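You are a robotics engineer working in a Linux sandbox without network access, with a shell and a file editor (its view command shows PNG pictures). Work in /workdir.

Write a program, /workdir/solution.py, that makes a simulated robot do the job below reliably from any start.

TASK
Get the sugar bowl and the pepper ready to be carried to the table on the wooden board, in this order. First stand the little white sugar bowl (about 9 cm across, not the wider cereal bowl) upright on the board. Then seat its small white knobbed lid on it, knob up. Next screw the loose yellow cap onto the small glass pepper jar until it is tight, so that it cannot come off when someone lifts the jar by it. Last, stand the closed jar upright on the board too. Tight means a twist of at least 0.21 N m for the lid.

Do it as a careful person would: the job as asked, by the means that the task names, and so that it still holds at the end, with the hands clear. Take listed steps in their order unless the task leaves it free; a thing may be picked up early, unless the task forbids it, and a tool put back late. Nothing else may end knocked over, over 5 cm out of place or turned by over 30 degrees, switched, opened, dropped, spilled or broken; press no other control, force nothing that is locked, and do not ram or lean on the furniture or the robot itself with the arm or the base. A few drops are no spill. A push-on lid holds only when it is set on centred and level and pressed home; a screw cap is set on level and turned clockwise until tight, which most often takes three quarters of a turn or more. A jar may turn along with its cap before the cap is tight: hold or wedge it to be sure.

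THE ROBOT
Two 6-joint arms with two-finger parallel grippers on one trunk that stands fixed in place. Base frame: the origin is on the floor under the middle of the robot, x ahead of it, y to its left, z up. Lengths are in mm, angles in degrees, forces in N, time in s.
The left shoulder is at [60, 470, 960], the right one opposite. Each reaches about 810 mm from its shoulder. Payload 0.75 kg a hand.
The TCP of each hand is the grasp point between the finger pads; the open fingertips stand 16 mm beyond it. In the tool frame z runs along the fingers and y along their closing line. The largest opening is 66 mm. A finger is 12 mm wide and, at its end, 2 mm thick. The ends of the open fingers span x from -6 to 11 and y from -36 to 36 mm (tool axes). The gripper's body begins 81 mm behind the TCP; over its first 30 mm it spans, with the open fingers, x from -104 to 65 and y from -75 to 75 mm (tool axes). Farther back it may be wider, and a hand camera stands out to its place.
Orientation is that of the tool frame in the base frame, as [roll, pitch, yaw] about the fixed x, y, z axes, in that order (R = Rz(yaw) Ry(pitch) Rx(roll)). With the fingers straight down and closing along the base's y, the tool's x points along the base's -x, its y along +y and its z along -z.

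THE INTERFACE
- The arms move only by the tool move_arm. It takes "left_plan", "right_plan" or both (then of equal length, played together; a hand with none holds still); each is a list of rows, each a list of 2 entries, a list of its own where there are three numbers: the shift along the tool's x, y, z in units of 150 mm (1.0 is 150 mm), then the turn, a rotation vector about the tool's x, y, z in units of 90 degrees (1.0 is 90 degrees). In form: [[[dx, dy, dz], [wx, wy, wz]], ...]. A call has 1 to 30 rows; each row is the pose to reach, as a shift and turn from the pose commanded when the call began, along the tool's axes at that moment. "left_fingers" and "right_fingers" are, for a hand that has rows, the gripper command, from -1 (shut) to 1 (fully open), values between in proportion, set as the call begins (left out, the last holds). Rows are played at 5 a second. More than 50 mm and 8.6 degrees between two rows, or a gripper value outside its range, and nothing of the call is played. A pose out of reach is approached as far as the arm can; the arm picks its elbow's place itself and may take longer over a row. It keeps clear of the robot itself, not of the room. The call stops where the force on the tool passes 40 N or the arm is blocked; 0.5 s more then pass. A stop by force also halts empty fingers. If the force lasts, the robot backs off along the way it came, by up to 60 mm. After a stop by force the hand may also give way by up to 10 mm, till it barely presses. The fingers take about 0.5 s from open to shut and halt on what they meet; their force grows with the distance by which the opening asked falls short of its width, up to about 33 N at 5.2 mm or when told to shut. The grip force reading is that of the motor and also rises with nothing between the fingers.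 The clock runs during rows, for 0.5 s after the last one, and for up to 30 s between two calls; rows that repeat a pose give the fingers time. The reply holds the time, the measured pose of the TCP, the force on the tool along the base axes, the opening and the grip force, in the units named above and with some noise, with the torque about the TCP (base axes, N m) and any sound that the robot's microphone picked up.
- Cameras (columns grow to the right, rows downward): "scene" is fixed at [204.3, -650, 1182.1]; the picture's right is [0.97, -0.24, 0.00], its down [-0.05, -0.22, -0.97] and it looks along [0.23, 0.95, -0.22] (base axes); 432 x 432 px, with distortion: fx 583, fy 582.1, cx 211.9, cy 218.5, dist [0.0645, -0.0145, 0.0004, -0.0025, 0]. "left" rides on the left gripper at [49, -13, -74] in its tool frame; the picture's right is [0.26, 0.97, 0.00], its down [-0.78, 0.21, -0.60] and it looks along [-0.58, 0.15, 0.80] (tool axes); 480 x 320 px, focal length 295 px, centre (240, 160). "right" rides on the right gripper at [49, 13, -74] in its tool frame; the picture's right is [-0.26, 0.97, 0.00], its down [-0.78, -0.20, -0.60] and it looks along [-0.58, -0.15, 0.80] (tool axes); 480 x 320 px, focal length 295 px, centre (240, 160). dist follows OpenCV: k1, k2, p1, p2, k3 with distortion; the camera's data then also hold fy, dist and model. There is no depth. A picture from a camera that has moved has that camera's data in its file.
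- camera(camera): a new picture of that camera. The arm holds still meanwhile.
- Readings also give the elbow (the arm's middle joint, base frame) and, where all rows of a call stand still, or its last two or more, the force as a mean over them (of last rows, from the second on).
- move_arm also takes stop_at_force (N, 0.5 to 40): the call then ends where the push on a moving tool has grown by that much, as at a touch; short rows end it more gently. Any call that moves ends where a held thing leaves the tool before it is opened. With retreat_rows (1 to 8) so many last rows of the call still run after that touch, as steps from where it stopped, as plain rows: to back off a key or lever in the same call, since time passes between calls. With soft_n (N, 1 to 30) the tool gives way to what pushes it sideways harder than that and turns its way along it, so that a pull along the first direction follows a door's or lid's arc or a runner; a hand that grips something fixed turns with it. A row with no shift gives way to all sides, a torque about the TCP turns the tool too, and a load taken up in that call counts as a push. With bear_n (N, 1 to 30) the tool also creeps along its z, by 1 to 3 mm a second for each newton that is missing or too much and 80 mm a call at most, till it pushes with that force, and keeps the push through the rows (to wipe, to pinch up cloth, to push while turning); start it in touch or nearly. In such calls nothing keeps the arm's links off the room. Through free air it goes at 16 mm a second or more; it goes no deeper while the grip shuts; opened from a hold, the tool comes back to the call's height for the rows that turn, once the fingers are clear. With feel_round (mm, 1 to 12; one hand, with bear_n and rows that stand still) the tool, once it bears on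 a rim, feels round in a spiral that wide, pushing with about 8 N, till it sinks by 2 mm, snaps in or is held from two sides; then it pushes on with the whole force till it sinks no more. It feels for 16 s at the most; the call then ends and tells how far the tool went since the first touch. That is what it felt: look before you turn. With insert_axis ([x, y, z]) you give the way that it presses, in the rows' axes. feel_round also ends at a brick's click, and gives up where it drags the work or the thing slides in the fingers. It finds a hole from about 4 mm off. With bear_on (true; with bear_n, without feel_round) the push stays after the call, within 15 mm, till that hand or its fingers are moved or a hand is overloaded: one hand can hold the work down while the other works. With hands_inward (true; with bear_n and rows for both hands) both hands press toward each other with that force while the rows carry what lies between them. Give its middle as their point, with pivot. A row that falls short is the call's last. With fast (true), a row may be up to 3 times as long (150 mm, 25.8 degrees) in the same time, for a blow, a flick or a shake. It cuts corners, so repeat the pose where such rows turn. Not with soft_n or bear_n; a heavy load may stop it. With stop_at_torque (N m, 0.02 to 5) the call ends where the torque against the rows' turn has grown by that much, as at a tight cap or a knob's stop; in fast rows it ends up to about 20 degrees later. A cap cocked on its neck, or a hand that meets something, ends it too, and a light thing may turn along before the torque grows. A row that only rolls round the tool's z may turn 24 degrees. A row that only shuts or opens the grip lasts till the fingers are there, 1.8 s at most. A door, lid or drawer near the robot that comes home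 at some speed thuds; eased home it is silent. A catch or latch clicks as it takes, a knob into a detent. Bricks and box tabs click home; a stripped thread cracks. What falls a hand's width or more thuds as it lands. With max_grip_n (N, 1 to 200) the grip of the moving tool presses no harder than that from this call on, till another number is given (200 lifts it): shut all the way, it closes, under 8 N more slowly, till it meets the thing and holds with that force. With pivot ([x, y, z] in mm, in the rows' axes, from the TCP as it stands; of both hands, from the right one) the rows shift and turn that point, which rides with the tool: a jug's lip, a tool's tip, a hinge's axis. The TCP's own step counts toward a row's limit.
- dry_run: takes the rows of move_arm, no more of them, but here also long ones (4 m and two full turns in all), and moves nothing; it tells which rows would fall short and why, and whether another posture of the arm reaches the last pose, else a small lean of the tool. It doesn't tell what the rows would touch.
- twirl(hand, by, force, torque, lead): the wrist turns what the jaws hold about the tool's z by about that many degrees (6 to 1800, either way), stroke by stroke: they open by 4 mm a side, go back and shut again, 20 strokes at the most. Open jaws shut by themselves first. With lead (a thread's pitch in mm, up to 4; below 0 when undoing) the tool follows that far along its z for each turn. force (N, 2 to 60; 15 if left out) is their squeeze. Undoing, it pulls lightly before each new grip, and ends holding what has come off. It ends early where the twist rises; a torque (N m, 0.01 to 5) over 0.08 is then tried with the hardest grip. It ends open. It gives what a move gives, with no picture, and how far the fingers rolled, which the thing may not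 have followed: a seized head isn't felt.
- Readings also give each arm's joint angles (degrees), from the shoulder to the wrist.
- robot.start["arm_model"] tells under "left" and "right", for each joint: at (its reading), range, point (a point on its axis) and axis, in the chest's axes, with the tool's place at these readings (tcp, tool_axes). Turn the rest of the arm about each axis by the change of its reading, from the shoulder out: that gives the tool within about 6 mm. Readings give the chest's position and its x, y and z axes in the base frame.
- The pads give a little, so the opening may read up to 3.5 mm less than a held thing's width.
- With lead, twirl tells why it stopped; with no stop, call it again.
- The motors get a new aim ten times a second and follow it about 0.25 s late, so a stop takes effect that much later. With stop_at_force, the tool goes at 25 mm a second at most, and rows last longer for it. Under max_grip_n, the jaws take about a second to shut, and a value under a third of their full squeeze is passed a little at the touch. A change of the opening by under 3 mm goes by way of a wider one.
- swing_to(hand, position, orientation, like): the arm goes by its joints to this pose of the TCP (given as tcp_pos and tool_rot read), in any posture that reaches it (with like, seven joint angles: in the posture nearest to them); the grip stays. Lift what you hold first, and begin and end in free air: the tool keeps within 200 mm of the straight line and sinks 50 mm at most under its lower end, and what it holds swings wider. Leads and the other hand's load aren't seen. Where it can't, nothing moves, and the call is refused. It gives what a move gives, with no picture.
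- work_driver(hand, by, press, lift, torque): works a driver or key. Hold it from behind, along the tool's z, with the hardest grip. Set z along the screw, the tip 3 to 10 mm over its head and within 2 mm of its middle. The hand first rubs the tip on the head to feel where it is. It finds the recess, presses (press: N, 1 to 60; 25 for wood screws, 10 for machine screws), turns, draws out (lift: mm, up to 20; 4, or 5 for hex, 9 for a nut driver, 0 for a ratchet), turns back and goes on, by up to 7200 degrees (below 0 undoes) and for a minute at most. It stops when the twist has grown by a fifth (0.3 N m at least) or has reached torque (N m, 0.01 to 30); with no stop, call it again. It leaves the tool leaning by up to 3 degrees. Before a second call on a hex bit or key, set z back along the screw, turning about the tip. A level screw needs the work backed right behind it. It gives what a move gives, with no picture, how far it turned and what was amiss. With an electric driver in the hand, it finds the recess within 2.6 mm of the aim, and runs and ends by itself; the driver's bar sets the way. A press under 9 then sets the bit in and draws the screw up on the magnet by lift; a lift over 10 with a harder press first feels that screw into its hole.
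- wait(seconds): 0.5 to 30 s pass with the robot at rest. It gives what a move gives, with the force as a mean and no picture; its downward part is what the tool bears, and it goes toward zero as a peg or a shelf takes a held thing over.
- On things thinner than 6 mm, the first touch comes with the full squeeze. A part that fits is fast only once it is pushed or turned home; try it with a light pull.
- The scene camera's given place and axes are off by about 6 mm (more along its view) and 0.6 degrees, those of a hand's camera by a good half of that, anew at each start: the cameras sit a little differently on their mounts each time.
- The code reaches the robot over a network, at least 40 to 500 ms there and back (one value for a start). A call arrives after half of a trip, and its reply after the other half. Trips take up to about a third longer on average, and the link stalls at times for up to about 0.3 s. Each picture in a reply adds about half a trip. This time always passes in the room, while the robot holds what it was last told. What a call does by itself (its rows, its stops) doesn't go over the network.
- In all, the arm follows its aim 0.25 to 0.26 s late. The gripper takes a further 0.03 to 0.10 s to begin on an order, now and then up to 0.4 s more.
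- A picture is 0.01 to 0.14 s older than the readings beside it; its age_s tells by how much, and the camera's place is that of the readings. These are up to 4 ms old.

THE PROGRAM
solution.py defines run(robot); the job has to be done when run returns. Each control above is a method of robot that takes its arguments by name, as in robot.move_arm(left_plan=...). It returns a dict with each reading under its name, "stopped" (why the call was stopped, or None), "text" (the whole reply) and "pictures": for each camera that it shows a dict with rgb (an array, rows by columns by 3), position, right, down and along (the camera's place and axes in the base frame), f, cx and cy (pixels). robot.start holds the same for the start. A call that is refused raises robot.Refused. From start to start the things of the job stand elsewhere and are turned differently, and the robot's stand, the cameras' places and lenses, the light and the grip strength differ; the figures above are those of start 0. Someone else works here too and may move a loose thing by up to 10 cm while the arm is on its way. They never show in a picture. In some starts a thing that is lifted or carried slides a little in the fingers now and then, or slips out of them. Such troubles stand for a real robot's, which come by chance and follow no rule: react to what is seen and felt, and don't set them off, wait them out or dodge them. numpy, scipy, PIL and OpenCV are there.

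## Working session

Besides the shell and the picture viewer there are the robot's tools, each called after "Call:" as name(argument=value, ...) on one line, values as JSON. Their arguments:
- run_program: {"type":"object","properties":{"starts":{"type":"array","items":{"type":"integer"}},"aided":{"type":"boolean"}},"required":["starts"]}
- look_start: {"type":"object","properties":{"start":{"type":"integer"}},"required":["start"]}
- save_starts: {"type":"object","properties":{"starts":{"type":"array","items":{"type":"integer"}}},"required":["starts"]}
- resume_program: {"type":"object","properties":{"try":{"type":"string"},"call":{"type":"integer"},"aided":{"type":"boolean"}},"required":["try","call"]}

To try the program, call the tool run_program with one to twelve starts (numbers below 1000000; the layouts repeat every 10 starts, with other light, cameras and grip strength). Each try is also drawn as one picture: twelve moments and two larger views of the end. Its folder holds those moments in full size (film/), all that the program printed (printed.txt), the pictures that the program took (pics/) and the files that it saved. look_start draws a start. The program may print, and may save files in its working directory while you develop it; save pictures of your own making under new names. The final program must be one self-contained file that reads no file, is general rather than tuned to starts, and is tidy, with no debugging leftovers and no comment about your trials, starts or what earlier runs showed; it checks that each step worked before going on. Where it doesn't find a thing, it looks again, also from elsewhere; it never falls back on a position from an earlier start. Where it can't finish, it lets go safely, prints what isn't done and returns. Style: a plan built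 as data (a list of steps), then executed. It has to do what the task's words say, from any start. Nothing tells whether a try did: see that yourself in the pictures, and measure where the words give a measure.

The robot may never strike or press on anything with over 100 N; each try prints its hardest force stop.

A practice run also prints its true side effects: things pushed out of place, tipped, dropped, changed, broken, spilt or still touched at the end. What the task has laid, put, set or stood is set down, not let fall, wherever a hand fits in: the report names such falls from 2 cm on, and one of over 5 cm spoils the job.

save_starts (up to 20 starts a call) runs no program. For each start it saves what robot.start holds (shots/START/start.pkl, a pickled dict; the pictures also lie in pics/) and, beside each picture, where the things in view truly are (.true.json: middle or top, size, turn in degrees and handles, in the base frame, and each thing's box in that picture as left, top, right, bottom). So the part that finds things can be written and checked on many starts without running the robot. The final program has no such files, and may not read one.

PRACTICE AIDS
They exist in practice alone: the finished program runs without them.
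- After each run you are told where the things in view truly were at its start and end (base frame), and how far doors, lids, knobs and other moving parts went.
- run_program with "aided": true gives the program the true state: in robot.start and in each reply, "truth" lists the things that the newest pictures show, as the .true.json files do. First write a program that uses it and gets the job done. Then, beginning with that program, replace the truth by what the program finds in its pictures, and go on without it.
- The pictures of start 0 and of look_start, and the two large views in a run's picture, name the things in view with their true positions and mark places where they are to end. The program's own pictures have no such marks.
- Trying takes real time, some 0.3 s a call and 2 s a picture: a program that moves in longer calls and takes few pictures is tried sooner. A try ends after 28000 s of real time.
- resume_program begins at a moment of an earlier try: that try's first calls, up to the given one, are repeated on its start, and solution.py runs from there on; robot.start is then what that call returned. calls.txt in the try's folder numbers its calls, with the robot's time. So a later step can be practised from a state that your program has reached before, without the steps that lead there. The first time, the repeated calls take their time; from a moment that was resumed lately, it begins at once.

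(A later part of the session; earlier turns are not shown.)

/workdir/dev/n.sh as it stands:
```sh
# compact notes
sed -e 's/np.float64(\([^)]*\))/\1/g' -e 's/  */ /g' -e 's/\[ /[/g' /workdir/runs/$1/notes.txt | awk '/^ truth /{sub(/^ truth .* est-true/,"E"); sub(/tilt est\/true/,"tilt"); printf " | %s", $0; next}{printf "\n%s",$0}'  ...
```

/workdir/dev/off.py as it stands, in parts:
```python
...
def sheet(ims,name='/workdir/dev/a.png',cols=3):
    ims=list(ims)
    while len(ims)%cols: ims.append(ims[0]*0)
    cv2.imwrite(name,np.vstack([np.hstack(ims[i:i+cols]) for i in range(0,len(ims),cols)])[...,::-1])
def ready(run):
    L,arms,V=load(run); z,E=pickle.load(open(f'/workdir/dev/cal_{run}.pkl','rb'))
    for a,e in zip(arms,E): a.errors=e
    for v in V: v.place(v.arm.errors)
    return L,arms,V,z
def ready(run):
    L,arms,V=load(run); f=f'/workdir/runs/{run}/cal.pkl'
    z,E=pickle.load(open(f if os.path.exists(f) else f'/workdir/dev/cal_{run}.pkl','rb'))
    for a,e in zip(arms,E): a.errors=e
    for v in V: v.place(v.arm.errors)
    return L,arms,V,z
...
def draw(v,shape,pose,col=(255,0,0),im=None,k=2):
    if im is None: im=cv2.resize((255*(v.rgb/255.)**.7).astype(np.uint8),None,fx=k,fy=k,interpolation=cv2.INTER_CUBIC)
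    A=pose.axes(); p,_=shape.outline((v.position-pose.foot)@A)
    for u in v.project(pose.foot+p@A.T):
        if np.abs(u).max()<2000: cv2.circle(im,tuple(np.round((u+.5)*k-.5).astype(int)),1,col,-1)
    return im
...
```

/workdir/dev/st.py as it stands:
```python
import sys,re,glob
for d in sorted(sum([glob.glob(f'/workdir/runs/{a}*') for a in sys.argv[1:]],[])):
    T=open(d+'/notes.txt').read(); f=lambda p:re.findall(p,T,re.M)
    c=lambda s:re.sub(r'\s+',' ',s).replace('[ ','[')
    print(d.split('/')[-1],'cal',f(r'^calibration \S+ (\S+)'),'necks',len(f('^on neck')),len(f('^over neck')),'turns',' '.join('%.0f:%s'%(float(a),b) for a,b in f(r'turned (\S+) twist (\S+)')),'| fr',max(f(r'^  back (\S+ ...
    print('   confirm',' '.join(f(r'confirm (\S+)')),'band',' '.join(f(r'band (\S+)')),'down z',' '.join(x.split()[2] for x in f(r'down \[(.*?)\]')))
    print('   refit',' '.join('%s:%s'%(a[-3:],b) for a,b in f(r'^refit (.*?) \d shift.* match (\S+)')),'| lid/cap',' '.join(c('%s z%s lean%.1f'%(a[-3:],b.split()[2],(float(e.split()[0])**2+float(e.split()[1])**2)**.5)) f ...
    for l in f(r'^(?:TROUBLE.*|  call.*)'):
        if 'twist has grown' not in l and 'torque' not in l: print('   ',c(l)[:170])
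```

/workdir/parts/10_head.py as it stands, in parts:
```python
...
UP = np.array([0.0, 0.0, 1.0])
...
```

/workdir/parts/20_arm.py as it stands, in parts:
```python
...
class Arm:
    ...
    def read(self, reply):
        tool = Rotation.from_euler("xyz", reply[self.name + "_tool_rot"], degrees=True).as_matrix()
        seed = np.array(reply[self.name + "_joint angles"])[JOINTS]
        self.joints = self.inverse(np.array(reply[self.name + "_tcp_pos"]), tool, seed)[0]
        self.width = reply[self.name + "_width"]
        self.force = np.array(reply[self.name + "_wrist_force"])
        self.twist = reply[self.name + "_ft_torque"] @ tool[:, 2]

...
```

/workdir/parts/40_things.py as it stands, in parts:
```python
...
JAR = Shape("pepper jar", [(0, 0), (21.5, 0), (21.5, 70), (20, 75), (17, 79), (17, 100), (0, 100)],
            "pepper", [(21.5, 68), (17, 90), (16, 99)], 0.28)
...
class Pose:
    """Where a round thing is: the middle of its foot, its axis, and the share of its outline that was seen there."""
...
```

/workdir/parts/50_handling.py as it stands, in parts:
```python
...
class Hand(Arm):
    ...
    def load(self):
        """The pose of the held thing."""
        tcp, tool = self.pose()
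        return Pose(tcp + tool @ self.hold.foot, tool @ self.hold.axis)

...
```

View /workdir/runs/019_start42/film.png

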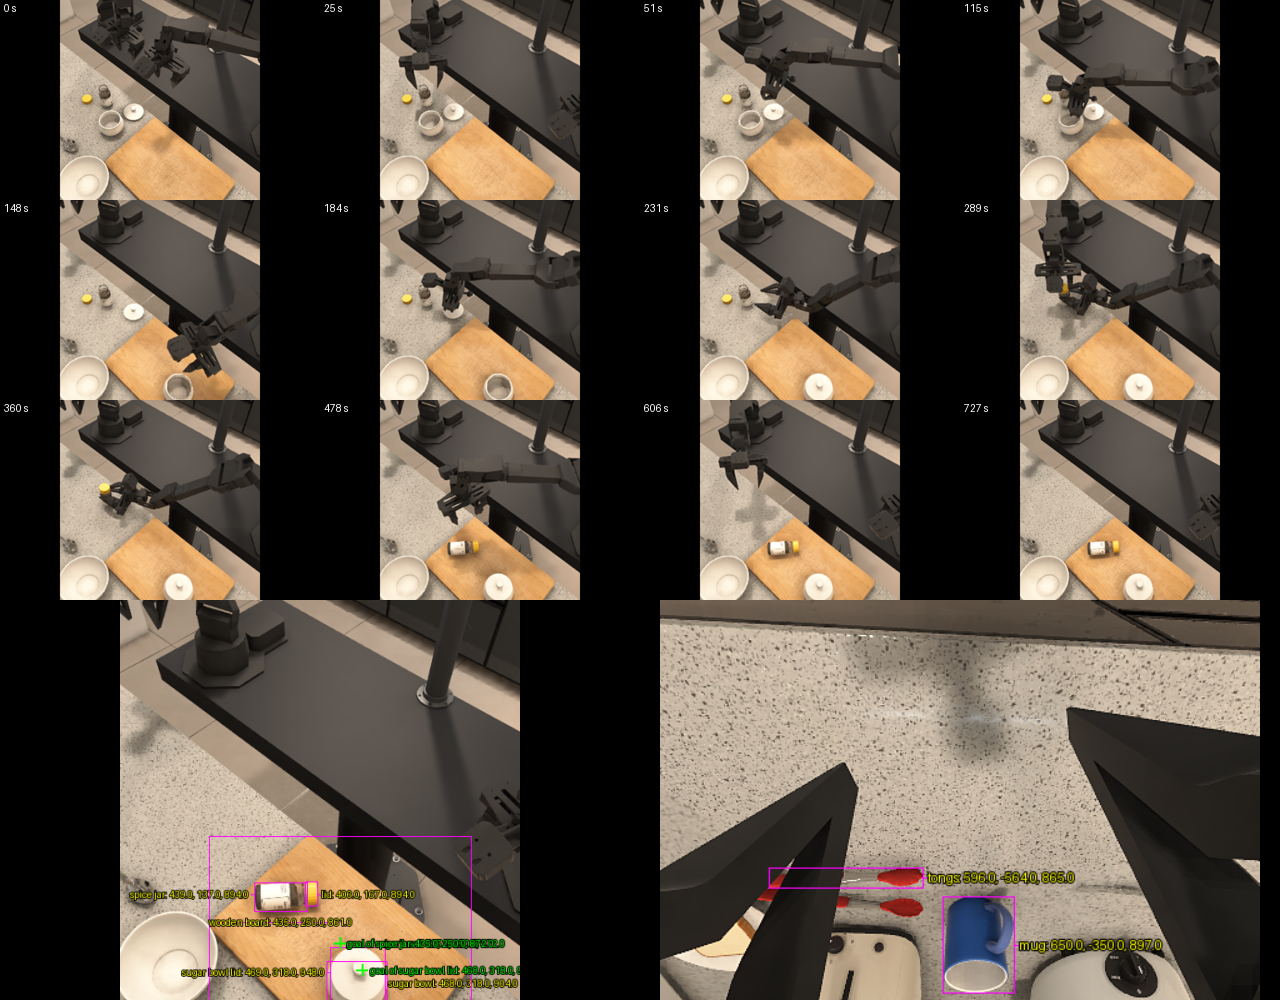

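```bash
cd /workdir && sh dev/n.sh 019_start34 200 | grep -n -E "regrip|on neck|grip |turned|back|stopped at|TROUBLE|snapshot|transfer" | tail -48
```

```text
60: width 37.9 moved by grip [-0. 0.6 -2.5]
63:snapshot 116
74:on neck [-1.1 -0.3 98.3] [-8.6 -10.6 8.4] | E [0.6 -0.7 -1.7] tilt 0.8 1 true [344.0, -82.0, 959.0] yaw 81.0
78:on neck [0.8 1.2 97.9] [-9.5 -14.4 9.4] | E [0.6 -0.6 -1.1] tilt 0.9 2 true [346.0, -81.0, 958.0] yaw 81.0
82:on neck [2.5 1.8 98.1] [-7.1 -9. 8.3] | E [0.3 -1.4 -0.9] tilt 1.0 2 true [348.0, -80.0, 958.0] yaw 81.0
86:on neck [-1.5 0. 98.1] [-8.9 -13.4 9.5] | E [1.1 -1.1 -1.9] tilt 0.5 1 true [343.0, -82.0, 959.0] yaw 81.0
90:on neck [2. 1.5 88.6] [-6. -9.7 11.5] | E [-0.2 -1.2 -1.4] tilt 1.6 22 true [348.0, -80.0, 949.0] yaw 81.0
91:grip 38.0 | E [0.7 0.6 -3.5] tilt 0.0 0 true [347.0, -82.0, 948.0] yaw 81.0
92: turned 119.48 twist 0.11 [1.3 -0.6 108.1] | E [0.7 0.6 -1.5] tilt 0.0 0 true [347.0, -82.0, 946.0] yaw -39.0 | E [1.7 0.6 0. ] tilt 0.0 0 true [346.0, -82.0, 900.0] yaw 142.0
93: back 0.07
94:grip 37.4 | E [0.7 0.6 -1.5] tilt 0.0 0 true [347.0, -82.0, 946.0] yaw -39.0
95: turned 120.0 twist 0.08 [-0.2 0.2 104.5] | E [0.7 -0.4 -0.5] tilt 0.0 1 true [347.0, -81.0, 945.0] yaw -159.0 | E [0.7 0.6 0. ] tilt 0.0 1 true [347.0, -82.0, 900.0] yaw 142.0
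96: back 0.04
97:grip 38.3 | E [1.7 0.6 -1.5] tilt 0.0 1 true [346.0, -82.0, 946.0] yaw -159.0
99: stopped at 74.01 0.4
100: turned 75.98 twist 0.38 [-3.8 5.1 107.6] | E [4.7 -5.4 -0.5] tilt 0.0 0 true [343.0, -76.0, 945.0] yaw 126.0 | E [4.7 -5.4 0. ] tilt 0.0 0 true [343.0, -76.0, 900.0] yaw 112.0
101: back 0.06
102:grip 37.0 | E [3.7 -5.4 -0.5] tilt 0.0 0 true [344.0, -76.0, 945.0] yaw 126.0
104: stopped at 3.1 0.44
105: turned 5.11 twist 0.4 [-0.7 0.3 109.4] | E [3.7 -8.4 -0.5] tilt 0.0 0 true [344.0, -73.0, 945.0] yaw 120.0 | E [4.7 -8.4 0. ] tilt 0.0 0 true [343.0, -73.0, 900.0] yaw 106.0
106: back 0.07
107:grip 36.3 | E [3.7 -8.4 -0.5] tilt 0.0 0 true [344.0, -73.0, 945.0] yaw 120.0
109: stopped at 19.99 0.27
110: turned 22.88 twist 0.31 [-2.1 -1.9 107.8] | E [3.7 -13.4 -0.5] tilt 0.0 1 true [344.0, -68.0, 945.0] yaw 110.0 | E [3.7 -12.4 0. ] tilt 0.0 1 true [344.0, -69.0, 900.0] yaw 96.0
111: back 0.06
112:grip 32.2 | E [4.7 -12.4 -0.5] tilt 0.0 1 true [343.0, -69.0, 945.0] yaw 110.0
113:TROUBLE the cap isn't on the jar
123:snapshot 275
124:TROUBLE the sugar bowl's lid wasn't found
134:snapshot 307
135:TROUBLE the sugar bowl's lid wasn't found
144:snapshot 339
145:transfer left closed pepper jar [340.8 -71.2 850.1] -> [380. -105. 850.1] [85, 0, 0] 0
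153: width 41.6 moved by grip [-0.5 -1. -0.8]
157:regrip 41.0 [0.3 -0.5 0. ] [-7.1 9.1 6.2] | E [0.1 -0.3 1.8] tilt 0.1 0 true [383.0, -104.0, 900.0] yaw 97.0
158:snapshot 360
159:grip 37.4 | E [0.2 0.6 -0.5] tilt 0.0 0 true [383.0, -105.0, 945.0] yaw 111.0
161: stopped at 5.78 0.31
162: turned 7.98 twist 0.34 [-2.4 3.5 106.8] | E [3.2 -3.4 -0.5] tilt 0.0 0 true [380.0, -101.0, 945.0] yaw 103.0 | E [3.2 -4.4 0. ] tilt 0.0 0 true [380.0, -100.0, 900.0] yaw 90.0
163: back 0.01
164:grip 38.0 | E [2.2 -4.4 -0.5] tilt 0.0 0 true [381.0, -100.0, 945.0] yaw 104.0
166: stopped at 30.45 0.37
167: turned 32.56 twist 0.25 [-3.5 4.7 109.1] | E [2.2 -13.4 -0.5] tilt 0.0 0 true [381.0, -91.0, 945.0] yaw 85.0 | E [2.2 -13.4 0. ] tilt 0.0 0 true [381.0, -91.0, 900.0] yaw 69.0
168: back 0.03
169:grip 33.0 | E [4.2 -12.4 -0.5] tilt 0.0 0 true [379.0, -92.0, 945.0] yaw 85.0
170:TROUBLE the cap isn't on the jar
180:snapshot 434
181:TROUBLE the sugar bowl's lid wasn't found
```

```bash
cd /workdir && for r in 017_start20 017_start21 017_start22 017_start23 017_start25 017_start26 019_start31 019_start37 019_start38 019_start39 019_start42 019_start34; do python3 - $r <<'E'
import sys,pickle,itertools
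L=pickle.load(open(f'runs/{sys.argv[1]}/log.pkl','rb'))
w=[]; on=False
for n,k,o in L:
    if o is None:
        if 'turned' in k: w.append('T')
        if 'regrip' in k: on=True
        if 'transfer' in k and 'closed' in k: w.append('C')
        continue
    if on and 'left_width' in o:
        x=o['left_width']
        last=[a for a in w if not isinstance(a,str)]
        if not last or abs(last[-1]-x)>0.35: w.append(x)
print(sys.argv[1],*w)
E
done
```

```text
017_start20 41.0 T T 39.9 T C 65.6
017_start21 40.3 T T 39.8 T C 39.4 65.6
017_start22 41.6 T T 40.4 T C 66.0
017_start23 41.0 T T T T C 66.1
017_start25 41.1 40.7 T T 40.1 T C 39.7 65.6
017_start26 41.3 T T T C 65.9
019_start31 40.4 T T 40.0 T 39.1 T C 65.7
019_start37 40.9 T T T C 66.0
019_start38 41.2 66.1 41.1 T T T C 66.1
019_start39 40.2 T T 38.8 38.2 T C 66.1
019_start42 40.6 T 41.0 T 39.6 T C 37.3 65.8
019_start34 41.8 T T 39.5 T 39.1 38.3 T 37.8 T 65.9 C 41.6 53.5 41.0 40.2 T 37.9 T 65.7
```

```bash
cd /workdir && cat > /tmp/a.py <<'E'
import sys; sys.path.insert(0,'/workdir/dev')
from off import *
ims=[]
for run,calls in (('019_start42',(151,174)),('019_start34',None),('019_start38',None),('017_start20',None)):
    L,arms,V,z=ready(run)
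    vs=[v for v in V if v.arm.name=='left' and 36<v.width<43]
    print(run,[(v.call,v.width) for v in vs])
    ims+= [vs[0].rgb, vs[-1].rgb]
sheet(ims[:6],cols=2)
E
python3 /tmp/a.py
```

```text
019_start42 [(130, 40.6), (133, 40.6), (140, 40.6), (143, 40.6), (151, 40.6), (154, 40.6), (161, 41.0), (164, 41.0), (170, 41.0), (174, 39.5)]
019_start34 [(119, 41.8), (122, 41.8), (130, 41.8), (133, 41.8), (139, 41.8), (142, 41.8), (150, 41.8), (153, 41.8), (157, 41.8), (160, 41.8), (165, 41.8), (168, 41.8), (175, 41.7), (178, 41.7), (191, 41.7), (194, 41.7), (200, 41.7), (204, 39.2), (213, 39.1), (217, 38.2), (225, 38.2), (229, 37.8), (235, 37.8), (368, 41.0), (372, 39.9), (380, 39.9), (384, 37.8), (394, 37.7)]
019_start38 [(197, 41.2), (202, 41.2), (213, 41.2), (216, 41.2), (226, 41.2), (229, 41.2), (239, 41.2), (243, 41.2), (254, 41.2), (257, 41.2), (264, 41.2), (274, 41.2), (277, 41.2), (286, 41.2), (289, 41.2), (295, 41.2), (306, 41.2), (309, 41.2), (318, 41.2), (321, 41.2), (329, 41.2), (336, 41.2), (339, 41.2), (419, 41.1), (422, 41.1), (427, 41.1), (430, 41.1), (436, 41.1), (439, 41.1), (443, 41.1), (446, 41.1), (453, 41.1), (456, 41.1), (461, 41.1), (464, 41.1), (475, 41.1), (486, 41.1), (489, 41.1), (494, 41.1), (497, 41.1), (501, 41.1), (504, 41.1), (510, 41.1), (513, 41.1), (519, 41.1), (523, 41.0)]
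017_start20 [(161, 41.0), (163, 41.0), (168, 41.0), (171, 41.0), (181, 40.9), (184, 40.9), (189, 40.9), (193, 39.6)]
```

View /workdir/dev/a.png

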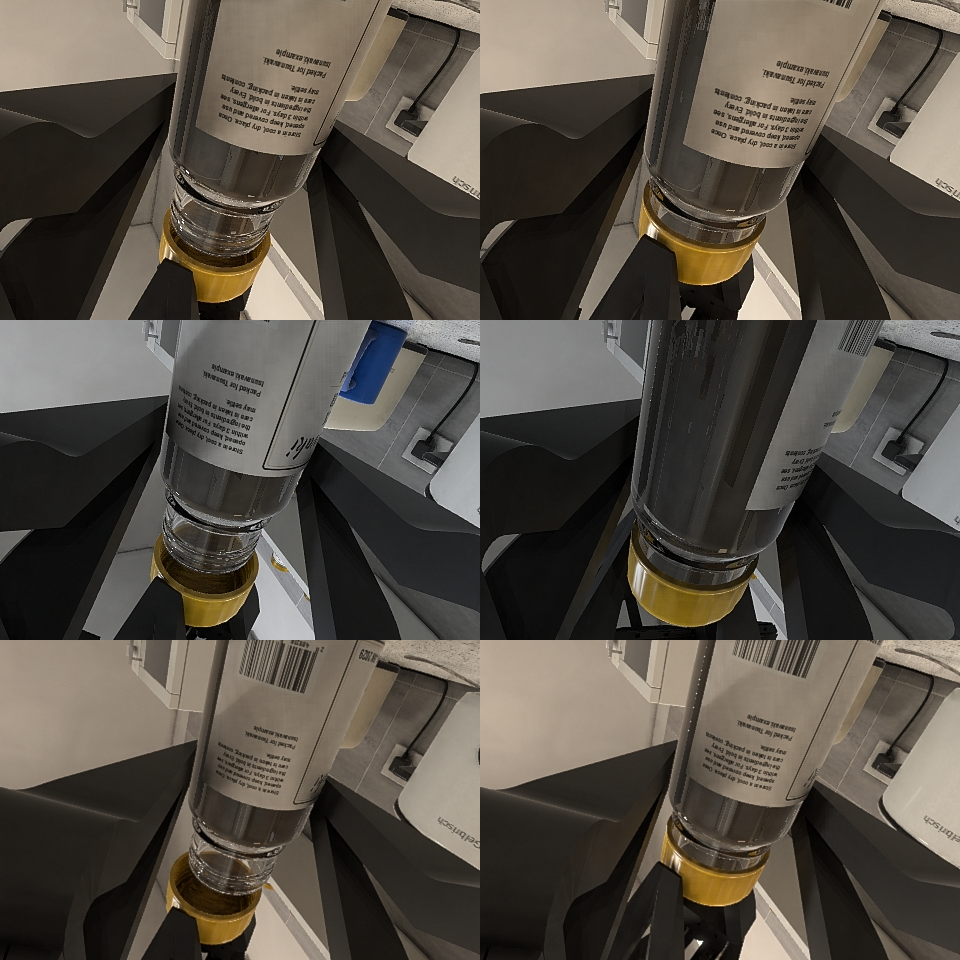

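```bash
cd /workdir && cat > dev/neck.py <<'E'
import sys,re,glob,numpy as np
for d in sorted(sum([glob.glob(f'/workdir/runs/{a}*') for a in sys.argv[1:]],[])):
    T=open(d+'/notes.txt').read().split('\n'); print(d.split('/')[-1])
    A=lambda s:np.array([float(x) for x in s.replace(',',' ').split()])
    jar=None; V=[]
    for i,l in enumerate(T):
        if l.startswith('  view'): V.append(l.split()[1][0]+' '+' '.join(l.split(']')[1].split()))
        if l.startswith('over neck'):
            sh,off=[A(x) for x in re.findall(r'\[(.*?)\]',l)]
            cap=A(re.findall(r'true \[(.*?)\]',T[i+1])[-1]); jar=A(re.findall(r'true \[(.*?)\]',T[i+2])[-1]); jt=T[i+2].split('est/true')[1].split()[1]
            last=f"  shift {sh[:2]} est {off[:2]} true {(cap-jar)[:2]} jartilt {jt} "+' / '.join(V); V=[]
        if l.startswith('on neck'):
            p,f=[A(x) for x in re.findall(r'\[(.*?)\]',l)]
            cap=A(re.findall(r'true \[(.*?)\]',T[i+1])[-1]); ct=T[i+1].split('est/true')[1].split()[1]
            print(last,'->',p,'true',(cap-jar)[:2],ct)
E
python3 dev/neck.py 019
```

```text
019_start31
  shift [0. 0.] est [-1.1  0.5] true [-1.  1.] jartilt 0 l 0.28 0.54 0.46 / r -0.85 0.39 0.29 -> [-0.1 -0.7 88.2] true [0. 0.] 0
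019_start34
  shift [0. 0.] est [-0.9 -0.4] true [-2.  1.] jartilt 0 l 0.93 0.46 0.54 / r -0.23 0.42 0.27 -> [-1.1 -0.3 98.3] true [-2.  1.] 1
  shift [0. 0.] est [0.4 0.4] true [0. 1.] jartilt 0 l -0.55 0.44 0.53 / r -0.04 0.38 0.33 -> [ 0.8  1.2 97.9] true [0. 2.] 2
  shift [1.8 0. ] est [2.  0.6] true [1. 1.] jartilt 0 l -1.92 0.41 0.53 / r 0.71 0.4 0.2 -> [ 2.5  1.8 98.1] true [2. 3.] 2
  shift [-1.8  0. ] est [-1.3 -0.6] true [-2.  0.] jartilt 0 l 1.42 0.41 0.51 / r -0.35 0.4 0.23 -> [-1.5  0.  98.1] true [-3.  1.] 1
  shift [0.9 1.6] est [1.3 1.3] true [1. 2.] jartilt 0 l -1.81 0.53 0.49 / r -0.23 0.39 0.27 -> [ 2.   1.5 88.6] true [2. 3.] 22
019_start37
  shift [0. 0.] est [-0.3 -0.7] true [-1. -1.] jartilt 0 l 0.69 0.29 0.53 / r 0.48 0.41 0.33 -> [-0.2 -0.9 87.6] true [-1. -1.] 0
019_start38
  shift [0. 0.] est [-1.1 -0. ] true [-7. -3.] jartilt 1 l 0.88 0.25 0.45 / r -0.56 0.45 0.28 -> [ 0.1  1.  97.3] true [-6. -2.] 1
  shift [0. 0.] est [-0.3 -0.6] true [-6. -3.] jartilt 1 l 0.6 0.34 0.28 / r 0.29 0.45 0.33 -> [ 0.   0.9 97.4] true [-6. -2.] 2
  shift [1.8 0. ] est [ 0.4 -3.3] true [-4. -6.] jartilt 1 l 1.56 0.3 0.3 / r 3.07 0.46 0.35 -> [ 1.7 -2.5 97.4] true [-3. -5.] 2
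  shift [-1.8  0. ] est [-1.5  0.9] true [-8. -4.] jartilt 1 l 0.7 0.28 0.46 / r -1.51 0.42 0.27 -> [-1.   1.3 97.2] true [-8. -3.] 2
  shift [0.9 1.6] est [1.5 1.3] true [-6. -3.] jartilt 1 l -2.01 0.31 0.33 / r -0.34 0.47 0.33 -> [ 1.1  1.4 97.1] true [-7. -3.] 1
  shift [-0.9 -1.6] est [-0.3 -0.8] true [-7. -5.] jartilt 1 l 0.68 0.33 0.36 / r 0.54 0.45 0.39 -> [ 1.4  0.7 97.3] true [-5. -3.] 1
  shift [-0.9  1.6] est [-0.6  0.9] true [-7. -3.] jartilt 1 l -0.09 0.24 0.39 / r -1.09 0.47 0.33 -> [-0.8  0.7 97.3] true [-7. -3.] 1
  shift [ 0.9 -1.6] est [ 1.2 -1.4] true [-5. -5.] jartilt 0 l -0.15 0.26 0.34 / r 1.83 0.46 0.34 -> [ 0.4 -0.7 97.2] true [-6. -5.] 1
  shift [0. 0.] est [0.6 0.2] true [0. 1.] jartilt 0 l -0.6 0.39 0.31 / r 0.12 0.41 0.27 -> [ 1.   0.6 96.3] true [0. 1.] 1
  shift [0. 0.] est [-0.4  0.1] true [-2.  0.] jartilt 0 l 0.24 0.46 0.34 / r -0.29 0.4 0.28 -> [ 0.5  0.6 96.7] true [-1.  1.] 1
  shift [1.8 0. ] est [0.9 0.3] true [0. 0.] jartilt 0 l -0.84 0.47 0.36 / r 0.2 0.4 0.25 -> [ 1.6  0.6 96.2] true [0. 1.] 1
  shift [-1.8  0. ] est [-2.1  0.5] true [-3.  1.] jartilt 0 l 1.27 0.42 0.38 / r -1.49 0.41 0.22 -> [-2.   0.7 97. ] true [-3.  2.] 1
  shift [0.9 1.6] est [0.2 1.6] true [-1.  3.] jartilt 0 l -1.24 0.45 0.34 / r -1.24 0.44 0.28 -> [-0.5  2.3 96.6] true [-1.  3.] 1
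  shift [-0.9 -1.6] est [-0.5 -0.8] true [-1. -2.] jartilt 0 l 0.9 0.45 0.38 / r 0.47 0.44 0.27 -> [ 0.1 -0.5 97.1] true [ 0. -1.] 0
  shift [-0.9  1.6] est [-0.7  1.4] true [-1.  2.] jartilt 0 l -0.46 0.44 0.34 / r -1.57 0.4 0.29 -> [ 0.2  1.8 96.5] true [-1.  3.] 0
  shift [ 0.9 -1.6] est [ 0.7 -0.8] true [ 0. -1.] jartilt 0 l 0.0 0.44 0.38 / r 1.03 0.45 0.24 -> [ 1.3 -0.7 88.3] true [ 0. -1.] 2
019_start39
  shift [0. 0.] est [-0.2  0.6] true [1. 0.] jartilt 0 l -0.14 0.4 0.51 / r -0.68 0.4 0.32 -> [ 1.  -0.2 99.4] true [ 2. -1.] 1
  shift [0. 0.] est [-0.3 -0.1] true [ 0. -1.] jartilt 0 l 0.31 0.4 0.47 / r -0.11 0.41 0.33 -> [ 0.9  0.5 99.6] true [ 1. -1.] 1
  shift [1.8 0. ] est [ 1.4 -0.3] true [ 2. -1.] jartilt 0 l -0.98 0.4 0.42 / r 0.94 0.36 0.29 -> [ 1.  -0.3 99.5] true [ 2. -1.] 0
  shift [-1.8  0. ] est [-1.3  0.3] true [-1. -1.] jartilt 0 l 0.92 0.38 0.5 / r -0.86 0.38 0.31 -> [-1.5  0.2 88.4] true [-1.  0.] 0
019_start42
  shift [0. 0.] est [0.8 0.2] true [1. 1.] jartilt 0 l -0.71 0.46 0.36 / r 0.23 0.41 0.24 -> [ 1.3  0.6 99.3] true [1. 1.] 2
  shift [0. 0.] est [-0.7 -0.2] true [0. 0.] jartilt 0 l 0.73 0.39 0.38 / r -0.16 0.41 0.27 -> [-0.8  0.2 88.8] true [0. 1.] 1
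```

```bash
cd /workdir && sh dev/n.sh 019_start38 190 | grep -v -E "^ (find|view|carry)" | sed -n 1,200p | awk '/transfer left pepper|found pepper|gauge/{p=1} /found yellow|^calib/{p=0} p' | head -30; cat dev/resume.py; ls dev
```

```text
gauge [2. 2.2 2. ] level 852.02
found cereal bowl [641.5 92.8 852. ] 0.55 | E [-0.5 0.6 0. ] tilt 0.0 0 true [640.0, 90.0, 884.0] yaw -90.0
found sugar bowl [454.6 -0.5 852. ] 0.76 | E [-0.4 -0.8 0.5] tilt 0.0 0 true [453.0, -2.0, 882.0] yaw -26.0
found sugar bowl's lid [333.3 -10. 852. ] 0.86 | E [0.2 -1.3 0. ] tilt 0.0 0 true [331.0, -11.0, 868.0] yaw 1.0
found pepper jar [464.8 -114.8 852. ] 0.41 | E [-0.2 1. 0. ] tilt 0.0 0 true [463.0, -118.0, 900.0] yaw 137.0
found pepper jar [465.4 -114.1 852. ] 0.51 | E [0.4 1.7 0. ] tilt 0.0 0 true [463.0, -118.0, 900.0] yaw 137.0
transfer left pepper jar [465.4 -114.1 852. ] -> [380. -105. 852.] [85, 0, 0] 0
 band 1.0
 band 0.98
take pepper jar [85, 0, 0] shift [0. 0. 0.] match 0.51 | E [0.4 1.7 0. ] tilt 0.0 0 true [463.0, -118.0, 900.0] yaw 137.0
 band 1.0
 band 0.88
take pepper jar [85, 0, 0] shift [0. 0. 0.] match 0.51 | E [0.4 1.7 0. ] tilt 0.0 0 true [463.0, -118.0, 900.0] yaw 137.0
 at grasp [-0.5 -0.1 -0.5]
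 width 41.0 moved by grip [-1.1 -0.9 -0.3]
 over [-0.7 -1.1 6.7] [-1.7 -0.3 4.7]
 down [-0.5 -1.1 6.7] [-2.5 2.1 10.7]
regrip 41.2 [-0.1 0.3 -0.5] [0.6 -2.6 6.6] | E [-3. 0.7 -0.5] tilt 0.5 1 true [380.0, -109.0, 900.0] yaw 133.0
snapshot 171
 confirm 0.91
take yellow cap [0, 0, 0] shift [0.7 -0.6 -2.6] match 0.91 | E [1.1 1.1 -2.6] tilt 0.0 0 true [430.0, -190.0, 859.0] yaw 90.0
 confirm 0.86
take yellow cap [0, 0, 0] shift [1.2 -0.9 -2.7] match 0.86 | E [1.6 0.8 -2.7] tilt 0.0 0 true [430.0, -190.0, 859.0] yaw 90.0
 at grasp [0.4 -1.1 -0.5]
 width 37.0 moved by grip [0.4 -1.5 0.1]
 in hand yellow cap shift [1.3 -0.9 -0.3] axis [-0.1 0.6 57.3] match 0.51 width 37.0 | E [1.1 1.2 -3.6] tilt 0.6 0 true [430.0, -192.0, 869.0] yaw 90.0
snapshot 186
 in hand yellow cap shift [0. -0.1 0.3] axis [-0.8 -0.7 57.3] match 0.42 width 37.0 | E [1.7 0.4 -2.9] tilt 1.1 0 true [378.0, -109.0, 976.0] yaw 101.0
over neck [0. 0. 0.] offset [2.7 3.3 0. ] | E [1.2 1.1 -3.2] tilt 0.3 1 true [377.0, -109.0, 967.0] yaw 101.0 | E [-4.4 -2.1 0. ] tilt 0.0 1 true [380.0, -109.0, 900.0] yaw 133.0
over neck [0. 0. 0.] offset [1.5 1.1 0. ] | E [1.4 0.3 -2.6] tilt 0.2 1 true [374.0, -111.0, 966.0] yaw 101.0 | E [-6.1 -2.8 0. ] tilt 0.0 1 true [380.0, -109.0, 900.0] yaw 133.0
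"""python3 dev/resume.py RUN CALL PROBE.py -> solution.py which restores the job at that snapshot and runs probe(job)"""
import sys,pickle,base64,zlib,glob
run,call,probe=sys.argv[1],int(sys.argv[2]),sys.argv[3]
L=pickle.load(open(f'/workdir/runs/{run}/log.pkl','rb')); start=dict(L[0][2]); start.pop('truth',None)
start['pictures']={k:{a:b for a,b in v.items() if a!='rgb'} for k,v in start['pictures'].items()}
snap=pickle.load(open(f'/workdir/runs/{run}/snaps.pkl','rb'))[call]
blob=base64.b64encode(zlib.compress(pickle.dumps((start,snap))))
src=''.join(open(f).read() for f in sorted(glob.glob('/workdir/parts/[0-9]*.py')))+open(probe).read()+f'''
def run(robot):
    import base64, zlib
    start, snap = _pickle.loads(zlib.decompress(base64.b64decode({blob!r})))
    robot.start = start; LOG[0] = ('start', {{}}, start); robot.offset = snap['offset']
    job = Job(robot); C = job.counter; job.calibrated = True; job.tightened = snap['tightened']
    S = {{s.name: s for s in globals().values() if isinstance(s, Shape)}}
    C.level, C.front, C.board = snap['level'], snap['front'], np.unpackbits(snap['board'])[:MAP_SIZE[0] * MAP_SIZE[1]].reshape(MAP_SIZE[::-1]) > 0
    C.poses.update({{S[k]: Pose(*v) for k, v in snap['poses'].items()}})
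    for h, d in zip(C.hands, snap['hands']):
        h.__dict__.update(d); h.held = S.get(d['held']); h.hold = d['hold'] and Pose(*d['hold'])
    robot.calibrated(C)
    probe(job)
'''+open('/workdir/parts/hook.py').read()
open('/workdir/solution.py','w').write(src)
__pycache__
a.png
base.py
build.sh
cal005.pkl
cal_005_start0.pkl
cal_006_start1.pkl
cal_006_start15.pkl
cal_006_start2.pkl
cal_006_start3.pkl
cal_006_start4.pkl
cal_006_start6.pkl
cal_006_start7.pkl
cal_006_start9.pkl
cmd.py
cue.py
ex1.py
ex2.py
ex3.py
ex4.py
ex5.py
ex6.py
fm.py
fm2.py
fr.py
gap.py
lat.py
loc0.py
n.sh
neck.py
o1
o2
off.py
plot.py
prep.py
pres.py
reach.py
resume.py
st.py
sub.py
sum.py
t1.py
t2.py
t3.py
tr.py
```

```bash
cd /workdir && python3 dev/st.py 015 017 | grep necks | cut -c1-120; cat > /tmp/a.py <<'E'
import sys; sys.path.insert(0,'/workdir/dev')
from off import *
ims=[]
L,arms,V,z=ready('019_start38')
print([(v.call,v.arm.name[0]) for v in V if 170<v.call<220])
vs=[v for v in V if 186<v.call<204]
for v in vs[:3]+vs[-1:]:
    t=v.truth['spice jar']['centre']; 
    im=draw(v,JAR,Pose(np.array(t)+[2,2.2,2-50],UP),k=2) if v is vs[-1] else draw(v,JAR,Pose(np.array([0,0,5000.]),UP),k=2)
    ims.append(im[:,120:840])
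sheet(ims,cols=2)
E
python3 /tmp/a.py
```

```text
015_start4 cal ['0.2'] necks 3 3 turns 120:0.07 120:0.05 120:0.04 119:0.14 120:0.1 46:0.44 | fr 0.07 real ['860']
015_start7 cal ['0.17'] necks 1 1 turns 120:0.12 120:0.1 120:0.09 33:0.69 | fr 0.05 real ['977']
015_start8 cal ['0.24'] necks 2 2 turns 120:0.07 120:0.09 34:0.42 6:0.47 | fr 0.09 real ['823']
015_start9 cal ['0.16'] necks 2 2 turns 120:0.07 119:0.08 36:0.79 | fr 0.06 real ['1093']
017_start20 cal ['0.13'] necks 1 1 turns 120:0.05 120:0.06 55:0.52 | fr 0.06 real ['657']
017_start21 cal ['0.18'] necks 11 11 turns 119:0.09 120:0.07 39:0.51 | fr 0.01 real ['1026']
017_start22 cal ['0.24'] necks 1 1 turns 120:0.06 120:0.06 39:0.41 | fr 0.04 real ['782']
017_start23 cal ['0.17'] necks 1 1 turns 6:0.33 120:0.13 119:0.08 47:0.71 | fr 0.06 real ['879']
017_start25 cal ['0.09'] necks 1 1 turns 120:0.08 120:0.06 38:0.51 | fr 0.06 real ['564']
017_start26 cal ['0.13'] necks 2 2 turns 120:0.09 119:0.08 34:0.68 | fr 0.04 real ['662']
[(175, 'r'), (178, 'r'), (184, 'r'), (187, 'r'), (197, 'l'), (198, 'r'), (202, 'l'), (203, 'r'), (213, 'l'), (214, 'r'), (216, 'l')]
```

View /workdir/dev/a.png

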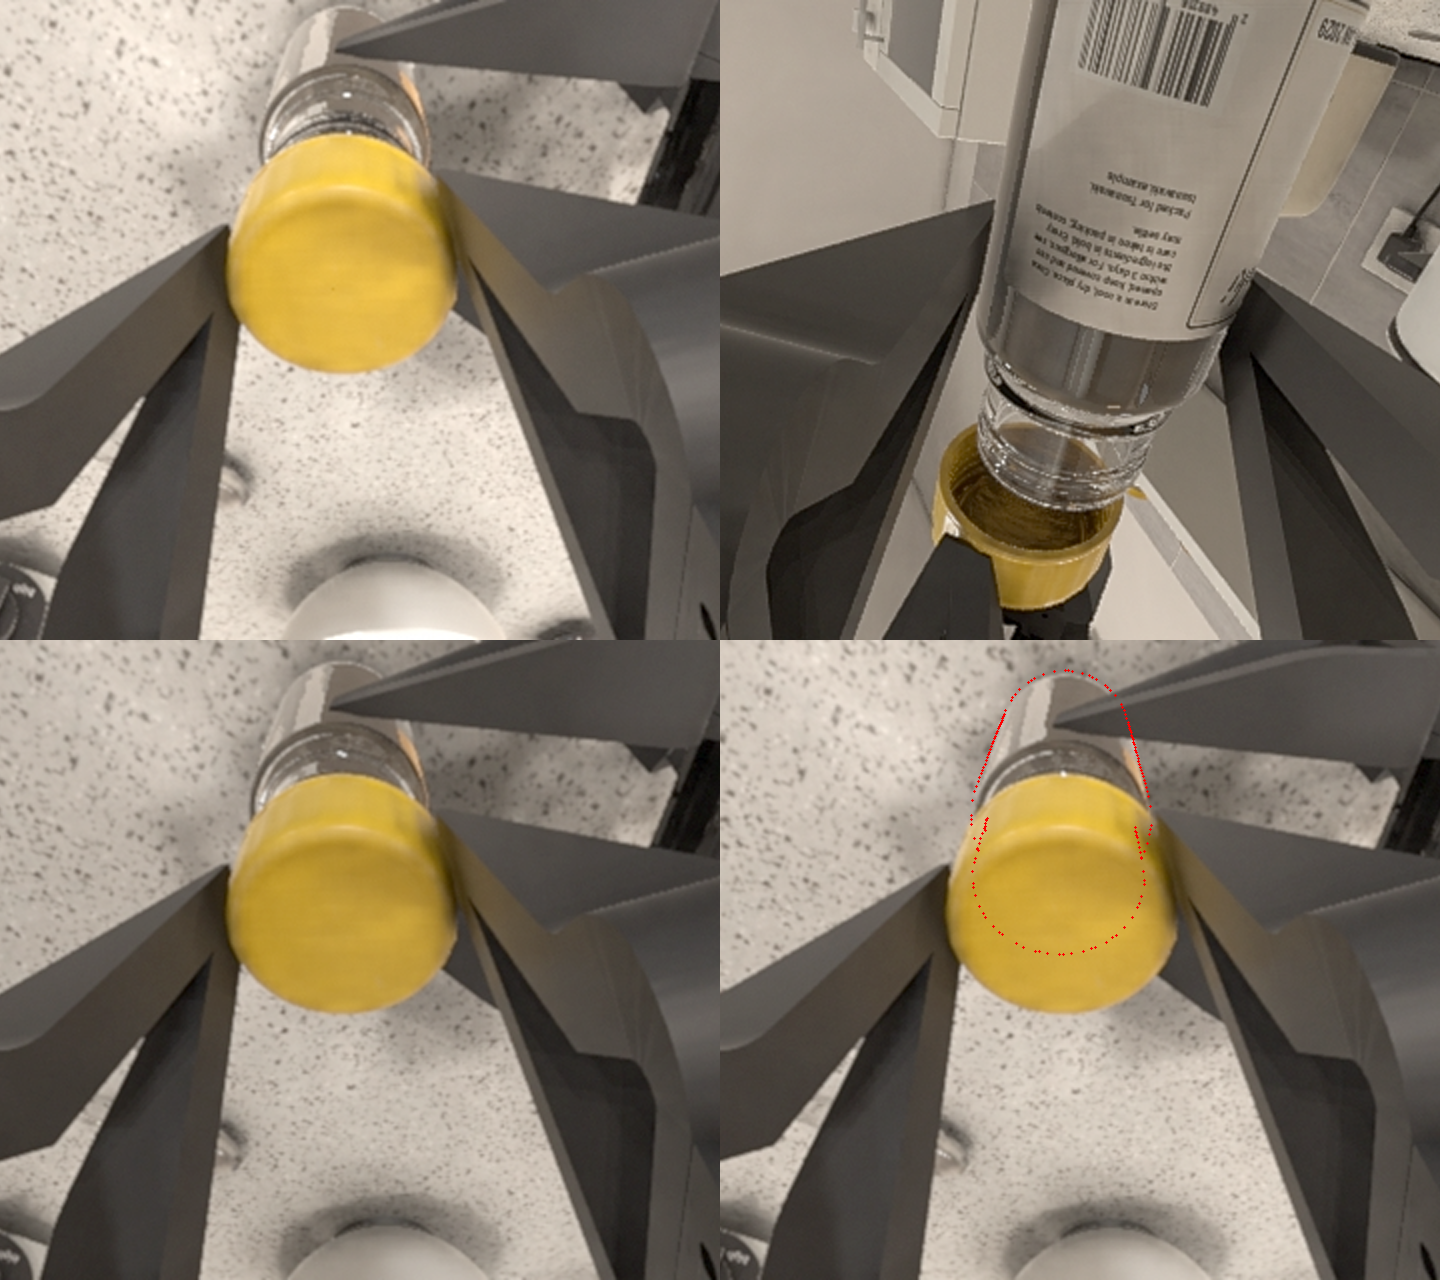

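```bash
cd /workdir && sed -n '/def hold_jar/,/def over_cap/p;/^NECK_SEARCH/,/^$/p;/def set_down/,/def put_back/p;/def stroke/,/def tighten/p' runs/017_start20/solution.py; grep -h -A1 "^on neck" runs/017_start2[02356]/notes.txt runs/015*/notes.txt | cut -c1-150 | paste - - | grep -v "^--" | sed 's/  */ /g' | cut -c1-200 | head -30; grep -h -A1 "^refit pepper" runs/017_start2*/notes.txt | grep truth | sed 's/  */ /g'
```

```text
    def set_down(self, foot):
        """Lower the held thing onto what is under `foot`."""
        swivel = self.swivel()
        self.go(*self.holding_at(foot + 6 * UP, swivel), step=GRIPS[self.held].pace, within=1)
        note('  over', self.load().foot - foot, self.force)
        self.go(*self.holding_at(foot - 3 * UP, swivel), step=3)
        note('  down', self.load().foot - foot, self.force)
        self.counter.poses[self.held] = Pose(at_height(self.load().foot, foot[2]), UP)

    def put_back(self):
NECK_SEARCH = [np.zeros(3)] + [radius * direction(angle) for radius in (2, 3.7) for angle in (0, 180, 60, 240, 120, 300)]

    def hold_jar(self, jar):
        """Have the left hand hold the jar upright and down on the counter, where the right one can work on it."""
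        left, before = self.left, self.poses[jar]
        self.move(left, jar, HOLDING_GRIP, self.work_spots(jar))
        if self.poses[jar] is not before:
            left.fingers(FULL_OPENING - 12)         # lets it settle upright
            left.hold_at(self.poses[jar])
            left.fingers(0)
        left.go(*left.holding_at(self.poses[jar].foot - 5 * UP, left.swivel()), step=3)
        note('regrip', left.width, left.load().foot - self.poses[jar].foot, left.force)
        self.inspect(self.right, jar)
        self.robot.snapshot(self)

    def set_cap_on(self):
        right, jar, pinch, self.tightened = self.right, self.poses[JAR], self.cap_pinch(), False
        if pinch is None:
            raise Trouble("the right hand can't get at the cap")
        right.take(CAP, TURNING_GRIP, pinch)
        right.lift(10, step=4)
        right.check_load()
        right.carry(jar.at(JAR.height), STROKE / 2)
        self.robot.snapshot(self)
        right.check_load()
        for shift in NECK_SEARCH:
            right.go(*right.holding_at(jar.at(JAR.height + 4) + shift, STROKE / 2), step=6, within=0.7)
            note('over neck', shift, right.load().foot - jar.foot); self.left.look(); self.robot.compare(CAP, right.load()); self.robot.compare(JAR, jar)
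            right.go(*right.holding_at(jar.at(THREAD_START) + shift, STROKE / 2), step=2)
            note('on neck', right.load().foot - jar.foot, right.force); self.left.look(); self.robot.compare(CAP, right.load())
            if right.load().foot[2] < jar.foot[2] + THREAD_START + 5:
                right.fingers(STROKE_OPENING)       # lets it settle level
                self.poses[CLOSED_JAR] = self.poses.pop(JAR)
                self.left.held, right.held = CLOSED_JAR, None
                del self.poses[CAP]
                return
            right.lift(10, step=4)
        raise Trouble("the cap doesn't go onto the neck")

    def over_cap(self):
on neck [ 0.2 -0.3 92.4] [1.6 0.5 6.1]	 truth yellow cap est-true [-0.8 -0.4 -0.6] tilt est/true 0.2 0 true [384.0, -117.0, 952.0] yaw 101.0
 truth yellow cap est-true [ 0.2 -1.2 0.7] tilt est/true 0.3 1 true [385.0, -121.0, 948.0] yaw 100.0	--
on neck [-0. 1.7 93.8] [ 4.4 5.4 14.2]	 truth yellow cap est-true [ 0.7 -1. -2.2] tilt est/true 0.4 13 true [384.0, -117.0, 955.0] yaw 102.0
 truth yellow cap est-true [-0.1 -0.3 0.1] tilt est/true 0.1 2 true [344.0, -159.0, 949.0] yaw 70.0	--
on neck [ 0.7 2. 95. ] [ 2.3 2.3 11.9]	 truth yellow cap est-true [ 1.3 -0.6 -1. ] tilt est/true 0.5 13 true [389.0, -118.0, 955.0] yaw 36.0
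 truth yellow cap est-true [ 1.6 -0.8 -0.7] tilt est/true 0.2 12 true [390.0, -119.0, 950.0] yaw 36.0	--
on neck [ 0.5 1.8 98.8] [ 3.4 4.7 21.5]	 truth yellow cap est-true [ 1.1 -0.5 -0.2] tilt est/true 1.6 4 true [345.0, -80.0, 958.0] yaw 146.0
 truth yellow cap est-true [ 1.3 -1.5 -0.2] tilt est/true 1.2 8 true [344.0, -79.0, 957.0] yaw 145.0	--
on neck [ 1.2 -1.2 89.3] [ 5.2 3.9 21.3]	 truth yellow cap est-true [ 2. -1.3 -0.7] tilt est/true 0.0 7 true [345.0, -82.0, 949.0] yaw 145.0
 truth yellow cap est-true [ 1.8 -3.3 0.8] tilt est/true 0.5 18 true [365.0, -91.0, 950.0] yaw 65.0	--
on neck [ 1.3 0.8 98.1] [ 4.6 6.8 23.7]	 truth yellow cap est-true [ 1. 0.4 -1.9] tilt est/true 1.3 2 true [378.0, -123.0, 959.0] yaw 70.0
 truth yellow cap est-true [ 1.1 -0.1 -2.6] tilt est/true 0.4 2 true [377.0, -124.0, 951.0] yaw 70.0	--
on neck [ 1.2 2.7 96.5] [ 6.6 8.7 21.5]	 truth yellow cap est-true [ 0.3 -0.3 -1.5] tilt est/true 1.0 8 true [371.0, -130.0, 957.0] yaw 70.0
 truth yellow cap est-true [ 0.2 0.3 -1.7] tilt est/true 0.4 4 true [371.0, -133.0, 948.0] yaw 71.0	
 truth pepper jar est-true [-1. 0.8 0. ] tilt est/true 0.0 0 true [384.0, -118.0, 900.0] yaw -88.0
 truth pepper jar est-true [2.7 2.3 0. ] tilt est/true 0.0 0 true [401.0, -152.0, 900.0] yaw -50.0
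 truth pepper jar est-true [-0.4 0. 0. ] tilt est/true 0.0 0 true [386.0, -121.0, 900.0] yaw 119.0
 truth pepper jar est-true [0.7 0.3 0. ] tilt est/true 0.0 1 true [384.0, -120.0, 900.0] yaw 77.0
 truth pepper jar est-true [-0.6 1. 0. ] tilt est/true 0.0 1 true [344.0, -161.0, 900.0] yaw 54.0
 truth pepper jar est-true [0.6 0.4 0. ] tilt est/true 0.0 1 true [389.0, -121.0, 900.0] yaw 72.0
```

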